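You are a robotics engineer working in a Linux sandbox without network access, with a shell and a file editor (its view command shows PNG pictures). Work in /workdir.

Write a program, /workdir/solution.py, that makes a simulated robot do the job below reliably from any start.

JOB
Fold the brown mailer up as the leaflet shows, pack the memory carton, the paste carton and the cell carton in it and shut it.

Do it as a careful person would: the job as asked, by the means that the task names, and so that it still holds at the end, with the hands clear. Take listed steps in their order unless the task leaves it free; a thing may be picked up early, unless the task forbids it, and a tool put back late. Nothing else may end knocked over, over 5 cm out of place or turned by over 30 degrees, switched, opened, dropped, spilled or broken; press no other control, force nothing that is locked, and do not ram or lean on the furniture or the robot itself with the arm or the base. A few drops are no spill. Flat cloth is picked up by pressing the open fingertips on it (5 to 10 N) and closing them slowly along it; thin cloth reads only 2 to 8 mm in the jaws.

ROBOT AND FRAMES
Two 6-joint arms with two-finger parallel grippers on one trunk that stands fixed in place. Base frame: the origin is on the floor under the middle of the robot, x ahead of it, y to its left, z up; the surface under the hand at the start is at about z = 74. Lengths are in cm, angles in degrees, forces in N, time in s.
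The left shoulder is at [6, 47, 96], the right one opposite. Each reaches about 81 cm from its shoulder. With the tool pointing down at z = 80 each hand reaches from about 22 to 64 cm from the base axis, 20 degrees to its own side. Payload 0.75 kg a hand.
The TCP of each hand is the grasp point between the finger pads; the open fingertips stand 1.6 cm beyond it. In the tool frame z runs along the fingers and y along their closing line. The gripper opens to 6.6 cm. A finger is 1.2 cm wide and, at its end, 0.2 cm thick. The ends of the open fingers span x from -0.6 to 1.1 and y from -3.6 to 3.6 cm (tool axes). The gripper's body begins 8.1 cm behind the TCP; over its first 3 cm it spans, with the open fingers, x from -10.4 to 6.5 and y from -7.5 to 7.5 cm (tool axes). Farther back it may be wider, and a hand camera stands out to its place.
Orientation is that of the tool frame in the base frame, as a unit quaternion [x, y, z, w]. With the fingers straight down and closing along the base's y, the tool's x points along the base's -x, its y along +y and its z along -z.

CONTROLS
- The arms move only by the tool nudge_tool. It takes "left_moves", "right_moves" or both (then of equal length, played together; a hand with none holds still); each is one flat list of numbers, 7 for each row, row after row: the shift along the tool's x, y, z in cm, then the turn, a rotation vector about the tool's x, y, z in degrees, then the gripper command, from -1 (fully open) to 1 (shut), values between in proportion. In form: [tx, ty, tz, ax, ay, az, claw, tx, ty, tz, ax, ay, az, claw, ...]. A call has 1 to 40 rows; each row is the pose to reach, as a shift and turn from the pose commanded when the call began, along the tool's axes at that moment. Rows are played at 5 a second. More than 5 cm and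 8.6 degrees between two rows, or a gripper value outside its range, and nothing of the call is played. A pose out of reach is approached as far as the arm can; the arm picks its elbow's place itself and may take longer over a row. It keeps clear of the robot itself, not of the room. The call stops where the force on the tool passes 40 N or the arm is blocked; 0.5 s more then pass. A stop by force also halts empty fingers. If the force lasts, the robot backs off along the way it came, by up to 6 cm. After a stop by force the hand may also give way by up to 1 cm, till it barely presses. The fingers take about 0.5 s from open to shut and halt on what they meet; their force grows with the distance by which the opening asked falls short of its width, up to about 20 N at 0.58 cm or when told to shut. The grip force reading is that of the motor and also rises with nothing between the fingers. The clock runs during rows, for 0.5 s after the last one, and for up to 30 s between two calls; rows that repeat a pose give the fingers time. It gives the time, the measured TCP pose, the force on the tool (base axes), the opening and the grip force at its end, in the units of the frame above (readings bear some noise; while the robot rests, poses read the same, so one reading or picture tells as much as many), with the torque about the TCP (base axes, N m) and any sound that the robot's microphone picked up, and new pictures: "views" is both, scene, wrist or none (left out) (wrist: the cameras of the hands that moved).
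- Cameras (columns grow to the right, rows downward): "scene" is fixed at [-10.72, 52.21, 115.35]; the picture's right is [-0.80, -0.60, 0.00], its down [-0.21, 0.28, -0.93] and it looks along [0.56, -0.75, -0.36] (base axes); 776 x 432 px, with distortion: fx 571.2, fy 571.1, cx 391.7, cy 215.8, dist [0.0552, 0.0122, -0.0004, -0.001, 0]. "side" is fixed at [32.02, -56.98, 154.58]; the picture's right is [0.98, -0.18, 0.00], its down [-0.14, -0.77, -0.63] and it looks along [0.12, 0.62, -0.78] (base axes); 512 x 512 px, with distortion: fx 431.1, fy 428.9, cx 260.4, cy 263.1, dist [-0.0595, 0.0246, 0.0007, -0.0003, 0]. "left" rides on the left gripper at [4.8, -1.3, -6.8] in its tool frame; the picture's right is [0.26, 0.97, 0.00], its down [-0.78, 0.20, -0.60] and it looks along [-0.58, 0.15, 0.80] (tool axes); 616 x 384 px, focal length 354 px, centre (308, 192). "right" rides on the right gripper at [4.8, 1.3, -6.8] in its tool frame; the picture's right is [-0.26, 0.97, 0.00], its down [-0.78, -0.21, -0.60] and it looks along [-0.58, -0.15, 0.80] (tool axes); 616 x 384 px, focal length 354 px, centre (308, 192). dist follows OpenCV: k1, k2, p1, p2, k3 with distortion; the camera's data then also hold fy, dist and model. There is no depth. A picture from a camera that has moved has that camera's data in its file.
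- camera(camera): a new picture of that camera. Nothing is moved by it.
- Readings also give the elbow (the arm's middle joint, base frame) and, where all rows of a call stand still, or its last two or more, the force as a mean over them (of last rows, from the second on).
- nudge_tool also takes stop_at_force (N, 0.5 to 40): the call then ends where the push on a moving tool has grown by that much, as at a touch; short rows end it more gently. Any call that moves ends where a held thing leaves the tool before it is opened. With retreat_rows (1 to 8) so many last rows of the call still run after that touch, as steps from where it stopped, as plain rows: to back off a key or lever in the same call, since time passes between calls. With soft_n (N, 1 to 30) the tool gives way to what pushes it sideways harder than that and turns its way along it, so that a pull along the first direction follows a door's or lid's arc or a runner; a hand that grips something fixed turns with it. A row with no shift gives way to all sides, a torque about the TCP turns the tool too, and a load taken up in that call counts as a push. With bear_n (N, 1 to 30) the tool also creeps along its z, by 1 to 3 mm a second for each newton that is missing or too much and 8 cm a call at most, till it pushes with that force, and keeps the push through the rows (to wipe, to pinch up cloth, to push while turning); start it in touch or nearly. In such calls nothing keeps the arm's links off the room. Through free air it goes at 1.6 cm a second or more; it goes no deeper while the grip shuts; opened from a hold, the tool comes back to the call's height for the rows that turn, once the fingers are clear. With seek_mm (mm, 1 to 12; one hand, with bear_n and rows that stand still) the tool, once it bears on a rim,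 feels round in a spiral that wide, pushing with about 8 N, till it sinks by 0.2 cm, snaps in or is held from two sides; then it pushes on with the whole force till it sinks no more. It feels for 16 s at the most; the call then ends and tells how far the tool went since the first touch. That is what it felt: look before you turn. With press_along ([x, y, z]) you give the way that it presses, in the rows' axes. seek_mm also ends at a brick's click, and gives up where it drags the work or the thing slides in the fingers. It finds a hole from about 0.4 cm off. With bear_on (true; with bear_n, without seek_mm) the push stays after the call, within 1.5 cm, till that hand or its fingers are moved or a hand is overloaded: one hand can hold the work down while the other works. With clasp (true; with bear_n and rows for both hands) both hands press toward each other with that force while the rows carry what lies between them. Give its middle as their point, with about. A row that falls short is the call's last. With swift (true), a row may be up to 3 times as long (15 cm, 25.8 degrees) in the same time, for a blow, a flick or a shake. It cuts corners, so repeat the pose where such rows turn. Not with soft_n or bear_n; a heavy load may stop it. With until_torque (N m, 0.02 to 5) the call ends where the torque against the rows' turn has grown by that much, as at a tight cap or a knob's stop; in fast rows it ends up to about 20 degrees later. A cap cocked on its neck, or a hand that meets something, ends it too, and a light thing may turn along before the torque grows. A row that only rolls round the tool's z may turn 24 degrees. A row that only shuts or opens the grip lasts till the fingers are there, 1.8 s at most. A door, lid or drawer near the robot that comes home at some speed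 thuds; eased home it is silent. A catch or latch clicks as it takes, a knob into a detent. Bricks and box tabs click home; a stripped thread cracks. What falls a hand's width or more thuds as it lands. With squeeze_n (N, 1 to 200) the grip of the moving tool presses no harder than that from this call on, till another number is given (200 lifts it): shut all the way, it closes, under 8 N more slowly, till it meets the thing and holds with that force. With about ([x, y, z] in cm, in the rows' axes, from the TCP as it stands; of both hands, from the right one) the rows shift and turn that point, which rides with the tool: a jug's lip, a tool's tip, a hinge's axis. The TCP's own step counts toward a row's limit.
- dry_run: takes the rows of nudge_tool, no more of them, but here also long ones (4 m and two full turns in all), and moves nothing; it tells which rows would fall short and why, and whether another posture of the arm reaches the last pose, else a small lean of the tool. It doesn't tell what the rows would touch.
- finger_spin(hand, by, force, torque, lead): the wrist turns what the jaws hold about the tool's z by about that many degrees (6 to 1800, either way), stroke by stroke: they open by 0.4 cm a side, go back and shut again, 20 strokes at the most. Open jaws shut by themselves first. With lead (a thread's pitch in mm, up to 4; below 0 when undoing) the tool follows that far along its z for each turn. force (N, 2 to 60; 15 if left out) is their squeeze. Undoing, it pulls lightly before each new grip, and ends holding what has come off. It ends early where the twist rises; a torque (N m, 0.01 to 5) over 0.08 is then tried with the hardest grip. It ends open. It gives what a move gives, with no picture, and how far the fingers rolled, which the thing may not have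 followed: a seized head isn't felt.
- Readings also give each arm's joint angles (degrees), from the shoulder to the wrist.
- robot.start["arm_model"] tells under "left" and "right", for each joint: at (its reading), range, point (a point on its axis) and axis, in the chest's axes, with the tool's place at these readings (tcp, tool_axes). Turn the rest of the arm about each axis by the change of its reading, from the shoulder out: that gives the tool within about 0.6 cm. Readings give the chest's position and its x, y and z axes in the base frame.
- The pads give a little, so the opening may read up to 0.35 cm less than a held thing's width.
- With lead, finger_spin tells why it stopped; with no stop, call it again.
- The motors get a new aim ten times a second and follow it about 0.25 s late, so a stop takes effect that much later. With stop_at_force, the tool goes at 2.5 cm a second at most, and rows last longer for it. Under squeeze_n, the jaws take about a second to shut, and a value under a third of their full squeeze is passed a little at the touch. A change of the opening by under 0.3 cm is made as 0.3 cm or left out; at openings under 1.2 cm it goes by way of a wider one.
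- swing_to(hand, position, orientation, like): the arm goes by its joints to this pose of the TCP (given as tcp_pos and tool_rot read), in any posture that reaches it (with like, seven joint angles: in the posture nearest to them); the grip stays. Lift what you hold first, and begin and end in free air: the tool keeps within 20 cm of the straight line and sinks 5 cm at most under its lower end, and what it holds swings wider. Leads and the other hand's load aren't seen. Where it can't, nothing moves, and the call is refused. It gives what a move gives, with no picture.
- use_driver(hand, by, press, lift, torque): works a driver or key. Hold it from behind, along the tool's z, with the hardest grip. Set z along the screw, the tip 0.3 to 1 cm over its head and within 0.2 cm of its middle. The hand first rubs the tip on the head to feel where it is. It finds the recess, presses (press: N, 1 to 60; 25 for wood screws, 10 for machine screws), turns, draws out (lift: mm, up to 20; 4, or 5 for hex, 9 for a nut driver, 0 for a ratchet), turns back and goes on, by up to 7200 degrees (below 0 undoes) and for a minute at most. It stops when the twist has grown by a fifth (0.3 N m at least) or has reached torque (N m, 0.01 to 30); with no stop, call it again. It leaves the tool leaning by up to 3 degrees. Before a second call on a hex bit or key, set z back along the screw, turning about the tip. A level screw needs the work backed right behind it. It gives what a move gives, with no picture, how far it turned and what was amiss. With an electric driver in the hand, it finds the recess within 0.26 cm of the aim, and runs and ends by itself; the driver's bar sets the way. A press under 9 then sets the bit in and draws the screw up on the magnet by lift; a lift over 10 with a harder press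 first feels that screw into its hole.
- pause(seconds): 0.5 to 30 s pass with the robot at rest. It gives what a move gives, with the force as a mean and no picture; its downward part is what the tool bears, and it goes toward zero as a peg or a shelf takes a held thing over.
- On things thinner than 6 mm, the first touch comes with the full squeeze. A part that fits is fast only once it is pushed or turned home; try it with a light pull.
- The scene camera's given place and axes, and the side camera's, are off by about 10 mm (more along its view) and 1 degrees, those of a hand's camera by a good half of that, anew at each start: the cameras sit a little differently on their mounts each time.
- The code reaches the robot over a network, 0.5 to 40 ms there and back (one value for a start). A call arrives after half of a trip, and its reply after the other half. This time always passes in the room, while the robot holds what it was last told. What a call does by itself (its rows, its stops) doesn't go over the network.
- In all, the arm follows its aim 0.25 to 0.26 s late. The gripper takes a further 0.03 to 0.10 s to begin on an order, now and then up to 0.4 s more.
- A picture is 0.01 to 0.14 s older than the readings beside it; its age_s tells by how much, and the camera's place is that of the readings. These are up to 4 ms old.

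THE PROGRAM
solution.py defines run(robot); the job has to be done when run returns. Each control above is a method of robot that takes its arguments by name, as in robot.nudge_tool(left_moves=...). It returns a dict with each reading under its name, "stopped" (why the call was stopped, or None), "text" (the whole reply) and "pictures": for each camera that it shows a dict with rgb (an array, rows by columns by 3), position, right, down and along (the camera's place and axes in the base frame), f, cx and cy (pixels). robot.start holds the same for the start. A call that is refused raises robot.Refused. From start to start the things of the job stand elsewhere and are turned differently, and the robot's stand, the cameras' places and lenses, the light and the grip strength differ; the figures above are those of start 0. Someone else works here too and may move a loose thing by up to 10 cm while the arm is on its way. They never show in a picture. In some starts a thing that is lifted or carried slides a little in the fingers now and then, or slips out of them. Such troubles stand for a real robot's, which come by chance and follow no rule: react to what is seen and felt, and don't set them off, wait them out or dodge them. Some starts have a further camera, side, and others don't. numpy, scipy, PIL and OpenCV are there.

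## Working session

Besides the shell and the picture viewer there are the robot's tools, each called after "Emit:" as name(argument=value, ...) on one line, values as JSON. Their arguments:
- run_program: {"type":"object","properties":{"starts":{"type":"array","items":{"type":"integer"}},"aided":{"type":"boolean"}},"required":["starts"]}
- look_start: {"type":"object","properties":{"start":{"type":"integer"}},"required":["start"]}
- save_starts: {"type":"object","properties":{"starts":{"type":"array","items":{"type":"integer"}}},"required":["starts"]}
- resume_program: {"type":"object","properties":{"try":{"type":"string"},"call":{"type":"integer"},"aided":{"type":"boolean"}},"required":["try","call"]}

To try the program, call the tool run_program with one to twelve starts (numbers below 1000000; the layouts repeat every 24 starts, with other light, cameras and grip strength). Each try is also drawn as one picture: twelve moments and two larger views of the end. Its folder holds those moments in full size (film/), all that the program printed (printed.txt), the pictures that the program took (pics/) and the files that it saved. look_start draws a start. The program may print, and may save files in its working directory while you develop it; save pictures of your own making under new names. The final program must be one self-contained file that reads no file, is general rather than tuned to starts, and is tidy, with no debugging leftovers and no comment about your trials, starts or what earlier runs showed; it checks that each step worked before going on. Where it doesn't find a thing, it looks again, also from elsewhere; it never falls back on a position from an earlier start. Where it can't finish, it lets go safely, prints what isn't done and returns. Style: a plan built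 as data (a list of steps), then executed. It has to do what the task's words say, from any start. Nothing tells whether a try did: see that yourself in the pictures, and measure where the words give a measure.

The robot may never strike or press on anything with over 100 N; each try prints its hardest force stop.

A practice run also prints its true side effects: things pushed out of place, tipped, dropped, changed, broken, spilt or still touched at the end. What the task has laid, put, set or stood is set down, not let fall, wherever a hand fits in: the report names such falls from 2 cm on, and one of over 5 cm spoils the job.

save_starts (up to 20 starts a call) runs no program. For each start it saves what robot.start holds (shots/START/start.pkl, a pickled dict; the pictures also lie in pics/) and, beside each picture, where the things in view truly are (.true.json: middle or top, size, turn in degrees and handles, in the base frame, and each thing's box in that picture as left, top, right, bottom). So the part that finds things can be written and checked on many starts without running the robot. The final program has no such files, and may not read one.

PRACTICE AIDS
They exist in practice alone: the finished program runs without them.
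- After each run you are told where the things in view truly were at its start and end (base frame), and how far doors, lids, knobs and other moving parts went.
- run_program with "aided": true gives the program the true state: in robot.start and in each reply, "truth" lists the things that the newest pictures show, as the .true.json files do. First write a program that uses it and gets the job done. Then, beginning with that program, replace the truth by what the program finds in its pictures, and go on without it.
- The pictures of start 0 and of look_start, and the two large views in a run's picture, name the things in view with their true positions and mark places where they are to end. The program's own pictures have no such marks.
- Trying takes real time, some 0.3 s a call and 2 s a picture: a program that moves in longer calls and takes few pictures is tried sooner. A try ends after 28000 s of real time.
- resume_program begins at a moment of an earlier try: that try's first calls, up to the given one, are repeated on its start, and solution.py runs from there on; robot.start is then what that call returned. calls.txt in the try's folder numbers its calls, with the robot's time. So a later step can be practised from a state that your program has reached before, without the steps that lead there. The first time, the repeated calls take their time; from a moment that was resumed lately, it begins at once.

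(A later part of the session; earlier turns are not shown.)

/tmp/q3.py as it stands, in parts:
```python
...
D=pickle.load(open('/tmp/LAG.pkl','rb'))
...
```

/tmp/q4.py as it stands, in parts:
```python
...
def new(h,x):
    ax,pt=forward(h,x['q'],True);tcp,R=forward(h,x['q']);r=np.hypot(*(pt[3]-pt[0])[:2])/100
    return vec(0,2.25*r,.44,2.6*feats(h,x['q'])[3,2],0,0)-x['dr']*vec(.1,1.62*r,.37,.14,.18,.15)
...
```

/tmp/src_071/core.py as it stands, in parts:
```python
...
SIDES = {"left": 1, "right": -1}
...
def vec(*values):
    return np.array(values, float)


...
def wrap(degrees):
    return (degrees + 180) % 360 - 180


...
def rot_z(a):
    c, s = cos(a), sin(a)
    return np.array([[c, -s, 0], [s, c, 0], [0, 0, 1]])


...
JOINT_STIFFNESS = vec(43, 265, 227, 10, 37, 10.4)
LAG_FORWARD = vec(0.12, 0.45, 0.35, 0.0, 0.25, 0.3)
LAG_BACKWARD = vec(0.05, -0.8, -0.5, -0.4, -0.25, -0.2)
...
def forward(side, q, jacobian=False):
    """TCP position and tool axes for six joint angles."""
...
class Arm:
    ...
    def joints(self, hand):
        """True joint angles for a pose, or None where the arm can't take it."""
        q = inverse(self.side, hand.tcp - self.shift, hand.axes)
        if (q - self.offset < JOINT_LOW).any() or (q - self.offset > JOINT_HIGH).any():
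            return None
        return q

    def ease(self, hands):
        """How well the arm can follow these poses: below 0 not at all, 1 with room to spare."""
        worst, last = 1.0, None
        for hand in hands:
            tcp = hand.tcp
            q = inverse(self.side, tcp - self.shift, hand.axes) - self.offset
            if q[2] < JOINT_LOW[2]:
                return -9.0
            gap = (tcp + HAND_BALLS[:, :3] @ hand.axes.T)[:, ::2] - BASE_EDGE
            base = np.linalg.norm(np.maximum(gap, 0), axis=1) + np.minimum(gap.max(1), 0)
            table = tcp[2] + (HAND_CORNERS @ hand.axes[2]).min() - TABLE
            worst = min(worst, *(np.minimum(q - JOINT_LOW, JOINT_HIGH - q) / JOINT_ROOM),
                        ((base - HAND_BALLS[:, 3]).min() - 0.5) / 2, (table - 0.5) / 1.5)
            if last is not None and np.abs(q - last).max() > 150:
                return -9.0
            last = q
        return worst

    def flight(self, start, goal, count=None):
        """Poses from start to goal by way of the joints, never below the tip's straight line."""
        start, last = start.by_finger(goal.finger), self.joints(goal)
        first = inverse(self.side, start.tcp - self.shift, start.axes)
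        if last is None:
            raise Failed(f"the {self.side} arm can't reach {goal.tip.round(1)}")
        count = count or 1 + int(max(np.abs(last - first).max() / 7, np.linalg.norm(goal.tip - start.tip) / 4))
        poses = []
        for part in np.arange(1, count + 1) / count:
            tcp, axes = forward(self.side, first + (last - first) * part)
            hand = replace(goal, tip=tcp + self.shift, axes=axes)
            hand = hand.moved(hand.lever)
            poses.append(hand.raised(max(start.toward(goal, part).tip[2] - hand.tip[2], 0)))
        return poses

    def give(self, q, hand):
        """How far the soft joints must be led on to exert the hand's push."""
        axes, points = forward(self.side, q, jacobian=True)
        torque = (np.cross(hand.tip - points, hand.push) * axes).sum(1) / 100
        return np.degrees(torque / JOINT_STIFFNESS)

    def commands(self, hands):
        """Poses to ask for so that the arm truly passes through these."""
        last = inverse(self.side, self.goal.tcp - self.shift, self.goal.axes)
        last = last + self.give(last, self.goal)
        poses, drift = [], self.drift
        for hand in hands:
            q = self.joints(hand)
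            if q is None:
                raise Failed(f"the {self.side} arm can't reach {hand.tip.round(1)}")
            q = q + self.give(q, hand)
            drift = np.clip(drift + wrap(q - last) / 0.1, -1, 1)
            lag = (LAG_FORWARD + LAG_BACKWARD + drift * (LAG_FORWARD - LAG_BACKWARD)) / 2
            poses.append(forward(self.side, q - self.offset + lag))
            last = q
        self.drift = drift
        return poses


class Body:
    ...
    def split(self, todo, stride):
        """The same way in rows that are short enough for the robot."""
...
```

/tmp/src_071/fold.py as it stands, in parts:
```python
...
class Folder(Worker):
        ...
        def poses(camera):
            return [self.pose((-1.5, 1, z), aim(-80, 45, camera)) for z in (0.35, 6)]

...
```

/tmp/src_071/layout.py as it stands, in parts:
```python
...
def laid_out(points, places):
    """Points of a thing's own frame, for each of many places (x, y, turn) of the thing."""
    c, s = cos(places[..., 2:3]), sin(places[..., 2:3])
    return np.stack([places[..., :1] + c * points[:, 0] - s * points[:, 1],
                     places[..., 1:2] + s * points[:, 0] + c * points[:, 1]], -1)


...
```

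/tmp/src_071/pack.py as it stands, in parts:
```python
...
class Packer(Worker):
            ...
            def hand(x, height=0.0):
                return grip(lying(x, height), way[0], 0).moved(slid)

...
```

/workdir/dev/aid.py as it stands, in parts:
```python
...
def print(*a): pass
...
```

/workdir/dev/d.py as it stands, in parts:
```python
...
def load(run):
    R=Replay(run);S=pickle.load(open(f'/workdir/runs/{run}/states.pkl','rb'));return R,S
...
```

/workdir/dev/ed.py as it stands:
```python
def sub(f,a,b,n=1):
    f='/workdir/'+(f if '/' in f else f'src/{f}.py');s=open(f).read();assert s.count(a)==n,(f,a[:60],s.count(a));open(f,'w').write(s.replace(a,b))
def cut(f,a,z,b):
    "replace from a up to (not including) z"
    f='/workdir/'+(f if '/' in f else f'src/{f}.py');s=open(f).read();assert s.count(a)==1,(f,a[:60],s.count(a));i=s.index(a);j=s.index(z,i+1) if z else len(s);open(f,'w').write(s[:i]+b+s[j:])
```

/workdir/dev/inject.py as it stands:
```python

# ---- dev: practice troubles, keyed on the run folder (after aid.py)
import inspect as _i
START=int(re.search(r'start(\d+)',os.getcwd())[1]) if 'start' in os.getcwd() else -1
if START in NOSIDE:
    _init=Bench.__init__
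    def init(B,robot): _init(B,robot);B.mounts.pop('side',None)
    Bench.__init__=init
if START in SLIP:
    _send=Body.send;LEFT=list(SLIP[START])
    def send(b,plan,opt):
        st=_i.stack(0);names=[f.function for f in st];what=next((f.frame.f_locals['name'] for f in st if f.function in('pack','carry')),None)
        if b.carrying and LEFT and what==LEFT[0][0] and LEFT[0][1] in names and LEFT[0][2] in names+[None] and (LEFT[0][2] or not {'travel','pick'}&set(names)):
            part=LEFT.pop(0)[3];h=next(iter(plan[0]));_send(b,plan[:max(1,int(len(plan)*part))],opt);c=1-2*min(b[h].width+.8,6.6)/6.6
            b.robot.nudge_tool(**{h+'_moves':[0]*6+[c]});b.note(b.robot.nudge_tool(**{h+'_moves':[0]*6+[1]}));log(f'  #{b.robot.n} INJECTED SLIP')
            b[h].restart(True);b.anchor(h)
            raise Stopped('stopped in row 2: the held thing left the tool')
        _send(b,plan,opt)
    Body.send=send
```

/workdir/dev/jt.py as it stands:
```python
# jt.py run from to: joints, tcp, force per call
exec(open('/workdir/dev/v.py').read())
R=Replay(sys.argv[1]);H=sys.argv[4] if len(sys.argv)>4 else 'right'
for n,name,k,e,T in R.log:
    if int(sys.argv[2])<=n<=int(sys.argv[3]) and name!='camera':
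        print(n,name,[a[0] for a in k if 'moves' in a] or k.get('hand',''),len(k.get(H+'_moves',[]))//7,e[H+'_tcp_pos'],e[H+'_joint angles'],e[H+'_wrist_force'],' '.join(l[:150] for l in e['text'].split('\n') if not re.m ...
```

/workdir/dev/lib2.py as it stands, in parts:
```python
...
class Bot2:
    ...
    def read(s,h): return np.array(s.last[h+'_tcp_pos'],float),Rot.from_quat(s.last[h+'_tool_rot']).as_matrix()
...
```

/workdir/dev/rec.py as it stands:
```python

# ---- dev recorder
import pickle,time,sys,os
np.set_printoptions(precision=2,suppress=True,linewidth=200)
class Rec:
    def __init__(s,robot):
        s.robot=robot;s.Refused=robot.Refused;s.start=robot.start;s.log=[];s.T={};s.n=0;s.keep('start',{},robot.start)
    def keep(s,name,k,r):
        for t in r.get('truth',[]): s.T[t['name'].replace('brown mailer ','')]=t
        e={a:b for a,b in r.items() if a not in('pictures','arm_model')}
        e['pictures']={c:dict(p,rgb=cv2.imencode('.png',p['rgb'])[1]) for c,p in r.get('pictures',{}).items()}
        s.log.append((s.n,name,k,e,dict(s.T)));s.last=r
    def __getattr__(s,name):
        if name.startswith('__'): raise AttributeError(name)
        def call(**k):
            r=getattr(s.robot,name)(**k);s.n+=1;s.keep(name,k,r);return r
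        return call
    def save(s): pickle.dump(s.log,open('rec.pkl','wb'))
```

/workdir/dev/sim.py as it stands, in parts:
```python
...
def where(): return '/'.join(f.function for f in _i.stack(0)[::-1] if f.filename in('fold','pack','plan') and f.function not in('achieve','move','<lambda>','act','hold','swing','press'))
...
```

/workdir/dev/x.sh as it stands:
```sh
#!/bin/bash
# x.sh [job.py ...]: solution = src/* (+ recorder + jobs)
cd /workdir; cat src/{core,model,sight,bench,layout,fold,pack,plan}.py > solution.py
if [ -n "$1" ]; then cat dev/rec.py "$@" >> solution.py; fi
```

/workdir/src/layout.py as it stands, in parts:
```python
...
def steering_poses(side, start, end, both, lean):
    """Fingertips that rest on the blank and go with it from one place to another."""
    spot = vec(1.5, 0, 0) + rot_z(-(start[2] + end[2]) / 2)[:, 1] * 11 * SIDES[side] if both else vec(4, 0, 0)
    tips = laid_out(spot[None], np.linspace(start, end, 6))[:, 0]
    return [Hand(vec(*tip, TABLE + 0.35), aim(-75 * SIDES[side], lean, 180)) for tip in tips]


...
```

```bash
cd /workdir; cat > /tmp/q5.py <<'E'
exec(open('/tmp/q4.py').read().split('for tag,model')[0])
G={'left':[],'right':[]}
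for run,C in D.items():
    if run<'070': continue
    for x in C:
        if not x['ok'] and not x['stop']:
            h=x['h'];e=x['err']-new(h,x);G[h].append(np.r_[e,forward(h,x['q']+e)[0]-forward(h,x['q'])[0]])
for h,v in G.items(): print(h,len(v),np.median(v,0),np.std(v,0))
for h in SIDES:
    v=[np.r_[(e:=x['err']-new(h,x)),forward(h,x['q']+e)[0]-forward(h,x['q'])[0]] for run,C in D.items() if run>'070' for x in C if x['ok'] and x['h']==h and not x['stop'] and x['still']==0 and x['tcp'][2]>82 and x['dr'][1]<0]
    print(h,len(v),np.median(v,0),np.std(v,0))
E
OMP_NUM_THREADS=1 python3 /tmp/q5.py; OMP_NUM_THREADS=1 python3 dev/jt.py 071_start161 164 164 | cut -c200-; python3 - <<'E'
import pickle
L=pickle.load(open('/workdir/runs/071_start161/rec.pkl','rb'))
print([e[3]['text'][-420:] for e in L if e[0]==164][0])
E
```

```text
left 45 [ 0.06 -0.73 -0.34  0.27 -0.11 -0.11  0.18 -0.25  0.95] [0.19 0.27 0.35 0.64 0.34 0.68 0.14 0.14 0.17]
right 63 [-0.   -0.21 -0.24  0.43 -0.05 -0.48  0.21  0.13  0.23] [ 1.76  9.99  1.61 19.4   4.34 19.36  0.61  1.21  2.61]
left 143 [ 0.02  0.15 -0.09  0.01 -0.02  0.05  0.02 -0.03 -0.08] [0.19 0.2  0.28 0.34 0.26 0.39 0.1  0.11 0.14]
right 146 [-0.06  0.08 -0.06  0.07 -0.09  0.1   0.05  0.01 -0.04] [0.2  0.27 0.36 0.26 0.26 0.33 0.12 0.11 0.11]
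dest at 56 N stopped in row 6 (right hand): the force on the tool passed its limit at 56 N (the readings are from after the stop); the commanded pose is now the me

right_elbow: [21.5, -38.29, 120.92]
right joints allow a turn about the tool's z of: [270.0, -70.0]
chest position: [-0.03, 0.02, 95.99]
chest axes: [[1.0, 0.0001, 0.0001], [-0.0001, 1.0, -0.0001], [-0.0001, 0.0001, 1.0]]
stops so far: 1, the hardest at 56 N
stopped in row 6 (right hand): the force on the tool passed its limit at 56 N (the readings are from after the stop); the commanded pose is now the measured one
```

```bash
cd /workdir; cat > /tmp/q6.py <<'E'
exec(open('/workdir/dev/v.py').read())
D=pickle.load(open('/tmp/LAG.pkl','rb'))
c=[x for run,C in D.items() if run>'070' for x in C if x['ok'] and not x['stop'] and x['tcp'][2]>79.5 and (x['still']>=2 or x['tcp'][2]<88)]
E=np.array([x['err'] for x in c]);d=np.array([x['dr'] for x in c]);hs=np.array([x['h'] for x in c]);z=np.array([x['tcp'][2] for x in c])
for back in(20,16,13,10):
    def lev(x):
        ax,pt=forward(x['h'],x['q'],True);tcp,R=forward(x['h'],x['q']);return (np.cross(tcp-back*R[:,2]-pt,[0,0,-1])*ax).sum(1)/100
    F=np.array([lev(x) for x in c]);P=np.zeros_like(E);print('back',back)
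    for j in range(6):
        A=np.c_[F[:,j],-d[:,j]*(np.abs(F[:,j]) if j==1 else 1)];w=np.ones(len(c))
        for _ in range(8):
            b=np.linalg.lstsq(A*w[:,None],E[:,j]*w,rcond=None)[0];r=E[:,j]-A@b;w=1/np.sqrt(1+(r/.15)**2)*np.where(z<88,1,.5)
        P[:,j]=A@b;print('  ',b.round(2),np.median(np.abs(r)).round(3),end='')
    T=np.array([forward(x['h'],x['q']+e)[0]-forward(x['h'],x['q'])[0] for x,e in zip(c,E-P)]);print()
    for h in SIDES: k=(hs==h)&(z<88);print('   ',h,np.median(T[k],0),1.48*np.median(np.abs(T[k]-np.median(T[k],0)),0),np.percentile(np.abs(T[k]),95,0))
E
OMP_NUM_THREADS=1 python3 /tmp/q6.py
```

```text
back 20
   [0.   0.08] 0.096   [2.47 1.76] 0.133   [1.6  0.33] 0.176   [-1731.2      0.13] 0.144   [-598.73    0.17] 0.159   [-0.    0.13] 0.195
    left [-0.01  0.01 -0.04] [0.12 0.11 0.11] [0.27 0.23 0.3 ]
    right [ 0.01 -0.02 -0.  ] [0.11 0.11 0.12] [0.21 0.23 0.25]
back 16
   [0.   0.08] 0.096   [2.41 1.72] 0.128   [1.53 0.33] 0.177   [13.08  0.13] 0.144   [4.52 0.17] 0.159   [-0.    0.13] 0.195
    left [-0.    0.   -0.03] [0.12 0.11 0.1 ] [0.27 0.23 0.29]
    right [ 0.01 -0.02 -0.  ] [0.11 0.11 0.11] [0.22 0.23 0.26]
back 13
   [0.   0.08] 0.096   [2.37 1.69] 0.127   [1.49 0.33] 0.18   [7.45 0.13] 0.144   [2.58 0.17] 0.159   [-0.    0.13] 0.195
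    left [-0.01  0.   -0.02] [0.12 0.11 0.11] [0.27 0.24 0.3 ]
    right [ 0.   -0.02 -0.02] [0.11 0.11 0.11] [0.22 0.23 0.27]
back 10
   [0.   0.08] 0.096   [2.32 1.66] 0.124   [1.44 0.33] 0.179   [5.21 0.13] 0.144   [1.8  0.17] 0.159   [-0.    0.13] 0.195
    left [-0.    0.   -0.02] [0.12 0.11 0.12] [0.27 0.24 0.32]
    right [-0.   -0.03 -0.02] [0.11 0.11 0.12] [0.21 0.23 0.28]
```

```bash
cd /workdir; cat > /tmp/e3.py <<'E'
exec(open('/workdir/dev/ed.py').read())
cut('core','LAG_FORWARD = ','\n# Balls','''JOINT_SAG = vec(0, 2.37, 1.49, 7.45, 2.58, 0)
JOINT_DRAG = vec(0.08, 0, 0.33, 0.13, 0.17, 0.13)
''')
cut('core','    def give(self','    def commands(','''    def torques(self, q, point, force):
        axes, points = forward(self.side, q, jacobian=True)
        return (np.cross(point - points, force) * axes).sum(1) / 100

    def give(self, q, hand):
        """How far the soft joints must be led on to exert the hand's push."""
        return np.degrees(self.torques(q, hand.tip, hand.push) / JOINT_STIFFNESS)

    def lag(self, q, hand):
        """How far the joints stay behind their aim: they sag under the arm's
        weight, and they rub against their drift, the shoulder by its load."""
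        sag = JOINT_SAG * self.torques(q, hand.tcp - 13 * hand.axes[:, 2], vec(0, 0, -1))
        return self.drift * (JOINT_DRAG + sag * (0, 0.71, 0, 0, 0, 0)) - sag

''')
sub('core',"        poses, drift = [], self.drift\n        for hand in hands:\n            q = self.joints(hand)","        poses = []\n        for hand in hands:\n            q = self.joints(hand)")
cut('core','            drift = np.clip(drift','            last = q\n        self.drift','''            self.drift = np.clip(self.drift + wrap(q - last) / 0.1, -1, 1)
            poses.append(forward(self.side, q - self.offset + self.lag(q, hand)))
''')
sub('core',"        self.drift = drift\n","")
E
python3 /tmp/e3.py; sed -n '/def torques/,/^class Body/p' src/core.py; OMP_NUM_THREADS=1 python3 dev/d.py 071_start159 276 316 lr | cut -c1-250
```

```text
    def torques(self, q, point, force):
        axes, points = forward(self.side, q, jacobian=True)
        return (np.cross(point - points, force) * axes).sum(1) / 100

    def give(self, q, hand):
        """How far the soft joints must be led on to exert the hand's push."""
        return np.degrees(self.torques(q, hand.tip, hand.push) / JOINT_STIFFNESS)

    def lag(self, q, hand):
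        """How far the joints stay behind their aim: they sag under the arm's
        weight, and they rub against their drift, the shoulder by its load."""
        sag = JOINT_SAG * self.torques(q, hand.tcp - 13 * hand.axes[:, 2], vec(0, 0, -1))
        return self.drift * (JOINT_DRAG + sag * (0, 0.71, 0, 0, 0, 0)) - sag

    def commands(self, hands):
        """Poses to ask for so that the arm truly passes through these."""
        last = inverse(self.side, self.goal.tcp - self.shift, self.goal.axes)
        last = last + self.give(last, self.goal)
        poses = []
        for hand in hands:
            q = self.joints(hand)
            if q is None:
                raise Failed(f"the {self.side} arm can't reach {hand.tip.round(1)}")
            q = q + self.give(q, hand)
            self.drift = np.clip(self.drift + wrap(q - last) / 0.1, -1, 1)
            poses.append(forward(self.side, q - self.offset + self.lag(q, hand)))
            last = q
        return poses


class Body:
#279 M43.3,-28.8,74 |l11 w0.0 [10.0,7.8,4.8] F[13,14,4] |r11 w0.0 [-6.9,-6.8,5.6] F[-2,7,5] 
#283 M43.3,-28.8,74 |l2 w0.0 [10.1,7.9,0.4] F[11,12,6] |r2 w0.0 [-6.9,-6.6,1.1] F[-2,5,4] 
#284 M43.5,-29.0,74 |l6 w0.0 [10.0,7.9,0.2] F[2,2,19] |r6 w0.0 [-6.7,-6.5,0.1] F[1,4,25] 
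#285 M41.6,-15.8,30 |l22 w0.0 [11.9,8.0,0.2] F[-4,-9,12] |r22 w0.0 [-6.7,-4.5,0.3] F[5,-6,7] 
#286 M41.9,-15.8,33,t8 Lw=3 ROW=2 |l5 w0.0 [11.8,7.9,4.3] F[3,-16,-8] |r5 w0.0 [-7.0,-4.4,5.8] F[2,0,-6] 
#287 M29.5,6.7,9,t29 Lw=7 |l9 w6.6 [11.3,5.7,16.0] [6.4,1.9,18.4] F[10,-10,-3] |r9 w6.6 [0.0,-35.7,18.7] [3.5,-40.7,16.3] F[0,1,-7] 
#292 M29.5,6.8,9,t30 |l1 w6.6 [11.2,5.6,16.0] [6.4,1.9,18.4] F[7,-8,-3] |r0 w6.6 [0.1,-35.7,18.8] [3.5,-40.8,16.4] F[1,1,-5] 
#293 M29.5,6.8,9,t30 |l0 w6.6 [11.2,5.7,16.0] [6.4,1.9,18.4] F[8,-7,-2] |r1 w6.6 [0.1,-35.7,18.9] [3.5,-40.8,16.4] F[1,1,-6] 
#298 M34.5,7.6,46,t45 |l13 w6.6 [10.1,2.9,23.2] [5.3,-1.7,23.1] F[2,13,-4] |r13 w6.6 [-23.2,-29.2,23.5] [-28.0,-33.8,23.6] F[0,-1,-6] 
#303 M28.6,8.4,30,t53 |l7 w6.6 [12.0,5.0,23.2] [8.7,-0.7,23.1] F[-4,13,-5] |r7 w6.6 [-13.1,-38.3,23.5] [-16.4,-44.0,23.6] F[-9,2,-3] 
#306 M33.6,-1.6,36,t23 |l11 w6.6 [11.8,6.6,12.3] [8.4,1.8,15.3] F[3,-14,-3] |r11 w6.6 [-8.6,-21.2,15.8] [-12.0,-25.9,12.8] F[2,-1,4] 
#309 M31.0,-2.5,22,t21 Lw=4 ROW=4 RWT=2 |l9 w6.6 [11.9,6.9,11.3] [7.4,3.7,14.9] F[3,-1,3] |r9 w6.6 [-3.3,-20.1,15.2] [-2.2,-25.4,11.5] F[3,-1,2] 
#312 M29.1,17.5,2,t65 Lw=-0 ROW=0 |l13 w6.6 [13.4,-6.3,17.8] [6.8,-6.0,17.9] F[0,0,-7] |r13 w6.6 [5.3,-48.5,18.5] [11.8,-48.8,18.4] F[1,0,-7] 
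#315 M29.2,51.0,177,t180 |l15 w6.6 [-19.7,41.2,22.1] [-16.7,35.9,19.6] F[-4,3,-4] |r15 w6.6 [-19.3,83.4,20.0] [-21.7,77.8,22.6] F[9,2,-2] heard: thud, thud 
```

View /workdir/runs/071_start159/film.png

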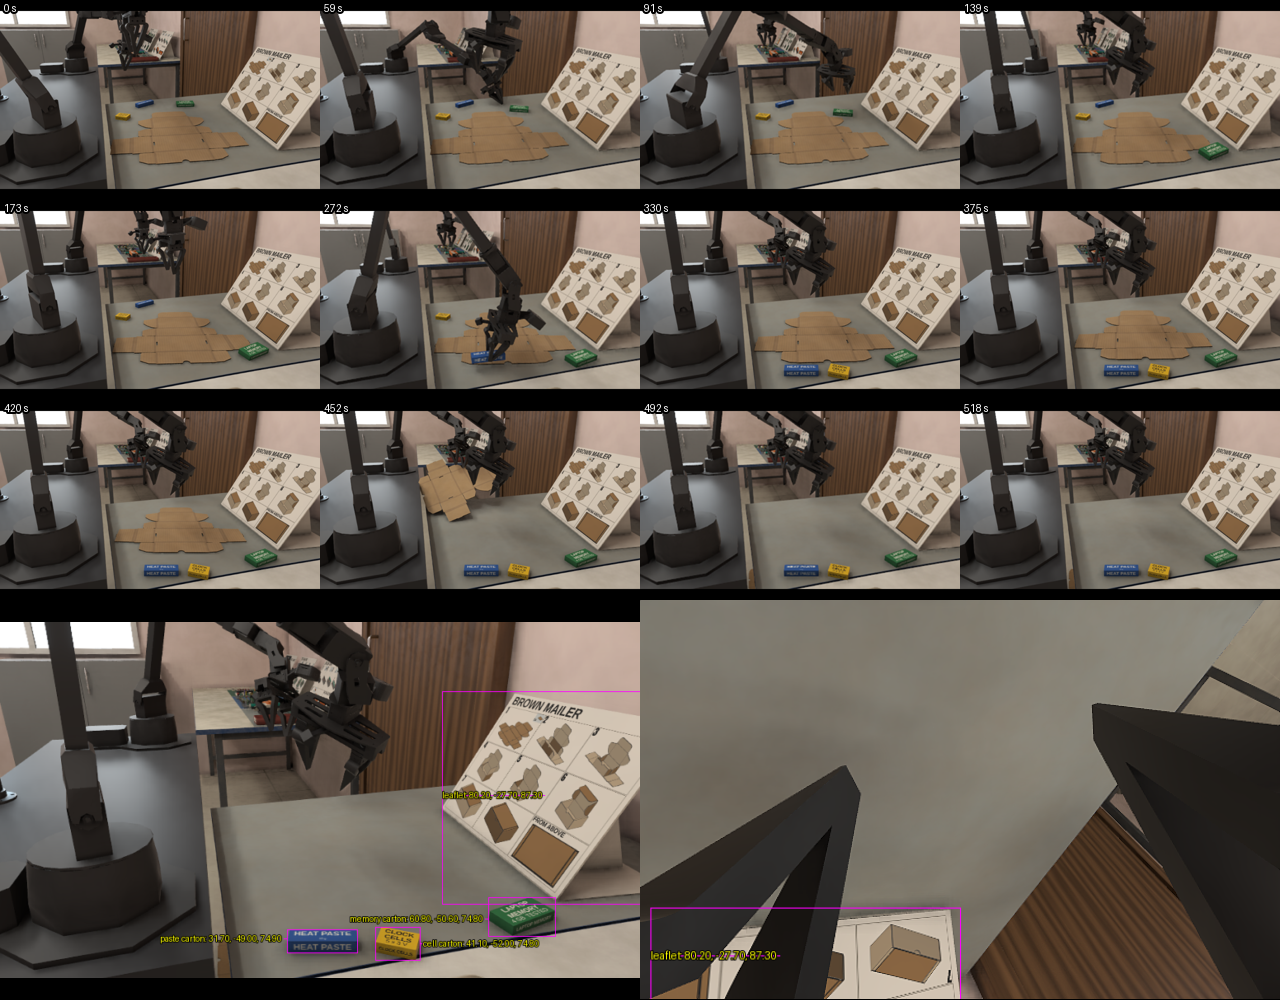

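```bash
cd /workdir; cat > /tmp/e4.py <<'E'
exec(open('/workdir/dev/ed.py').read())
cut('layout','''    """Fingertips that rest on the blank and go''','''    tips = laid_out(''','''    """Fingertips that rest on the blank and go with it from one place to another.
    They keep off the slits beside the wings, in which they would stick."""
    out = rot_z(-(start[2] + end[2]) / 2)[:, 1] * SIDES[side]
    spot = vec(1.5, 0, 0) + out * (11 - 5 * max(out[0], 0) * abs(out[1])) if both else vec(4, 0, 0)
''')
E
python3 /tmp/e4.py; cd dev; OMP_NUM_THREADS=1 python3 sim.py -v r2 r3 2>&1 | tail; python3 -c "
import pickle;print(list(pickle.load(open('/tmp/SV.pkl','rb'))))"
```

```text
The above exception was the direct cause of the following exception:

Traceback (most recent call last):
  File "/workdir/dev/sim.py", line 58, in <module>
    for r in P.imap(one,S): print(r,flush=True)
             ~~~~~~^^^^^^^
KeyError: 'r2'Traceback (most recent call last):
  File "<string>", line 2, in <module>
    import pickle;print(list(pickle.load(open('/tmp/SV.pkl','rb'))))
                             ~~~~~~~~~~~^^^^^^^^^^^^^^^^^^^^^^^^^^
AttributeError: Can't get attribute 'Bench' on <module '__main__' (<class '_frozen_importlib.BuiltinImporter'>)>
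```

```bash
cd /workdir/dev; (OMP_NUM_THREADS=1 timeout 500 python3 sim.py -v 2>&1 | cut -c1-420 > /tmp/sim.txt; true); cat /tmp/sim.txt
```

```text
r0 [ 37.5 -10. ] 910s 366c 207p cpu68 lslide:c30>[50,3,1] lcarry:m(15,180)>[54,12,81] lcarry:p(15,0)>[32,9,229] rcarry:p(15,180)>[64,-26,249] lcarry:c(25,0)>[64,16,-39] lcarry:m(15,180)>[38,8,81] rpack:m(15,0) rpack:p(15,180) lcarry:c(25,0)>[40,8,21] rpack:c(18,0) [shut_lid/release/let_go/loosen ARMS 2.2] [shut_lid/push_lid/view_profile near right 0.2] 
r21 [ 36.5 -11. ] 860s 333c 207p cpu58 rcarry:m(15,180)>[26,-46,-53] lcarry:p(35,180)>[59,4,161] rcarry:c(45,0)>[60,-42,23] rpack:m(15,180) lcarry:p(35,180)>[38,6,181] rpack:p(15,180) rpack:c(15,0) [shut_lid/release/let_go/loosen ARMS 2.2] [shut_lid/push_lid/view_profile near right 0.2] 
r3 [ 38.5 -11. ] 879s 372c 221p cpu59 lslide:p30>[54,14,46] lcarry:m(15,0)>[35,22,171] lcarry:p(15,0)>[56,16,46] lcarry:c(15,0)>[46,21,183] [fold_ear carton left 0.4] lcarry:m(15,0)>[32,10,211] rpack:m(15,180) lcarry:p(15,0)>[38,8,26] rpack:p(15,0) lcarry:c(15,0)>[38,9,223] rpack:c(15,180) [shut_lid/release/let_go/loosen ARMS 2.2] [shut_lid/push_lid/view_profile near right 0.2] 
r15 [ 41. -10.] 849s 331c 203p cpu68 lslide:m40>[52,3,167] lcarry:m(25,180)>[47,0,87] rcarry:m(15,0)>[59,-48,-13] rcarry:p(15,0)>[32,-50,163] rcarry:c(15,0)>[42,-52,144] rpack:m(15,0) rpack:p(15,0) rpack:c(15,0) [shut_lid/release/let_go/loosen ARMS 2.2] [shut_lid/push_lid/view_profile near right 0.2] 
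r20 [ 41. -10.] 816s 328c 190p cpu50 lcarry:m(15,0)>[42,22,189] lcarry:c(15,180)>[54,9,106] lcarry:m(15,0)>[35,9,209] rpack:m(15,180) lcarry:p(45,180)>[40,6,191] rpack:p(15,180) lcarry:c(15,180)>[40,8,206] rpack:c(15,180) [shut_lid/release/let_go/loosen ARMS 2.2] [shut_lid/push_lid/view_profile near right 0.2] 
r9 [ 41. -10.] 803s 317c 194p cpu56 rcarry:m(8,180)>[30,-42,128] lcarry:p(15,180)>[28,9,79] lcarry:c(15,180)>[54,10,88] [fold_ear carton right 0.3] rpack:m(15,0) rpack:p(15,0) lcarry:c(15,180)>[40,8,208] rpack:c(15,180) [shut_lid/release/let_go/loosen ARMS 2.2] [shut_lid/push_lid/view_profile near right 0.2] 
r22 [ 41. -10.] 886s 346c 210p cpu74 lcarry:m(25,180)>[47,0,188] rcarry:m(15,180)>[64,-40,248] lcarry:p(15,180)>[42,4,188] rcarry:p(25,180)>[36,-46,148] rpack:m(15,180) rpack:p(15,0) lcarry:c(15,0)>[38,9,81] rpack:c(18,0) [shut_lid/release/let_go/loosen ARMS 2.2] [shut_lid/push_lid/view_profile near right 0.2] 
r7 [ 35.5 -14. ] 822s 313c 205p cpu60 rcarry:m(15,180)>[29,-51,326] rcarry:p(15,0)>[68,-36,34] rcarry:c(15,0)>[60,-45,52] rpack:m(15,180) rpack:p(15,0) rpack:c(15,0) [shut_lid/release/let_go/loosen ARMS 2.2] [shut_lid/push_lid/view_profile near right 0.2] 
r101 [ 41. -10.] 870s 352c 201p cpu69 lslide:m30>[54,14,72] lslide:c30>[46,10,86] lcarry:m(15,180)>[56,15,92] lcarry:p(15,0)>[28,9,97] lcarry:c(15,0)>[41,8,86] rcarry:c(25,0)>[28,-34,86] lcarry:m(15,180)>[38,8,212] rpack:m(15,180) rpack:p(15,0) rpack:c(15,0) [shut_lid/release/let_go/loosen ARMS 2.2] [shut_lid/push_lid/view_profile near right 0.2] 
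r103 [ 35.5 -13. ] 822s 313c 205p cpu65 rcarry:m(15,0)>[29,-51,147] rcarry:p(15,180)>[68,-36,213] rcarry:c(15,0)>[60,-45,52] rpack:m(15,0) rpack:p(15,180) rpack:c(15,0) [shut_lid/release/let_go/loosen ARMS 2.2] [shut_lid/push_lid/view_profile near right 0.2] 
r106 [ 41. -10.] 919s 377c 209p cpu74 lslide:m30>[54,15,62] lcarry:m(15,180)>[56,15,82] lcarry:p(15,0)>[40,6,288] rcarry:p(25,180)>[68,-28,228] lcarry:c(25,180)>[65,16,171] lcarry:m(15,180)>[38,8,202] rpack:m(15,180) rcarry:p(25,180)>[66,-28,228] rpack:p(15,180) lcarry:c(25,180)>[40,8,211] rpack:c(15,180) [shut_lid/release/let_go/loosen ARMS 2.2] [shut_lid/push_lid/view_profile near right 0.2] 
r107 [ 40. -10.] 818s 320c 201p cpu64 rcarry:m(15,0)>[29,-44,180] lcarry:p(15,180)>[26,3,63] lcarry:c(45,0)>[62,6,318] rpack:m(15,0) rpack:p(12,180) lcarry:c(35,0)>[36,6,358] [make_first/carry/leave ease left -0.03] rpack:c(15,0) [<genexpr>/pinch_wall/approach near right 0.7] [shut_lid/release/let_go/loosen ARMS 2.2] [shut_lid/push_lid/view_profile near right 0.2] 
r109 [ 41. -10.] 841s 332c 196p cpu58 rcarry:m(15,180)>[68,-38,170] rcarry:p(45,0)>[71,-27,49] lcarry:c(45,180)>[64,6,133] rpack:m(15,180) rcarry:p(35,0)>[66,-28,49] rpack:p(15,0) lcarry:c(45,180)>[38,6,193] rpack:c(15,180) [shut_lid/release/let_go/loosen ARMS 2.2] [shut_lid/push_lid/view_profile near right 0.2] 
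r111 [ 41. -10.] 851s 332c 203p cpu60 lslide:m40>[52,3,-12] lcarry:m(25,0)>[47,0,-92] rcarry:m(15,180)>[59,-48,-192] rcarry:p(15,0)>[32,-50,163] rcarry:c(15,0)>[42,-52,145] rpack:m(15,0) rpack:p(15,0) rpack:c(15,0) [shut_lid/release/let_go/loosen ARMS 2.2] [shut_lid/push_lid/view_profile near right 0.2] 
r116 [ 41. -10.] 831s 328c 190p cpu47 lcarry:m(15,0)>[42,22,9] lcarry:c(15,180)>[54,9,107] lcarry:m(15,0)>[35,9,29] rpack:m(15,0) lcarry:p(45,0)>[40,6,371] rpack:p(15,0) lcarry:c(15,180)>[40,8,207] rpack:c(15,180) [shut_lid/release/let_go/loosen ARMS 2.2] [shut_lid/push_lid/view_profile near right 0.2] 
```

```bash
cd /workdir; dev/x.sh /tmp/cfg.py dev/aid.py dev/inject.py; python3 -m py_compile solution.py && echo ok; rm -rf /tmp/src_072; cp -r src /tmp/src_072; cat /tmp/cfg.py
```

```text
ok
NOSIDE={147,154,161,166}
SLIP={144:[('memory','pack',None,.1)],149:[('paste','carry','travel',.6),('cell','pack',None,.9)],164:[('paste','pack','travel',.5)]}
```

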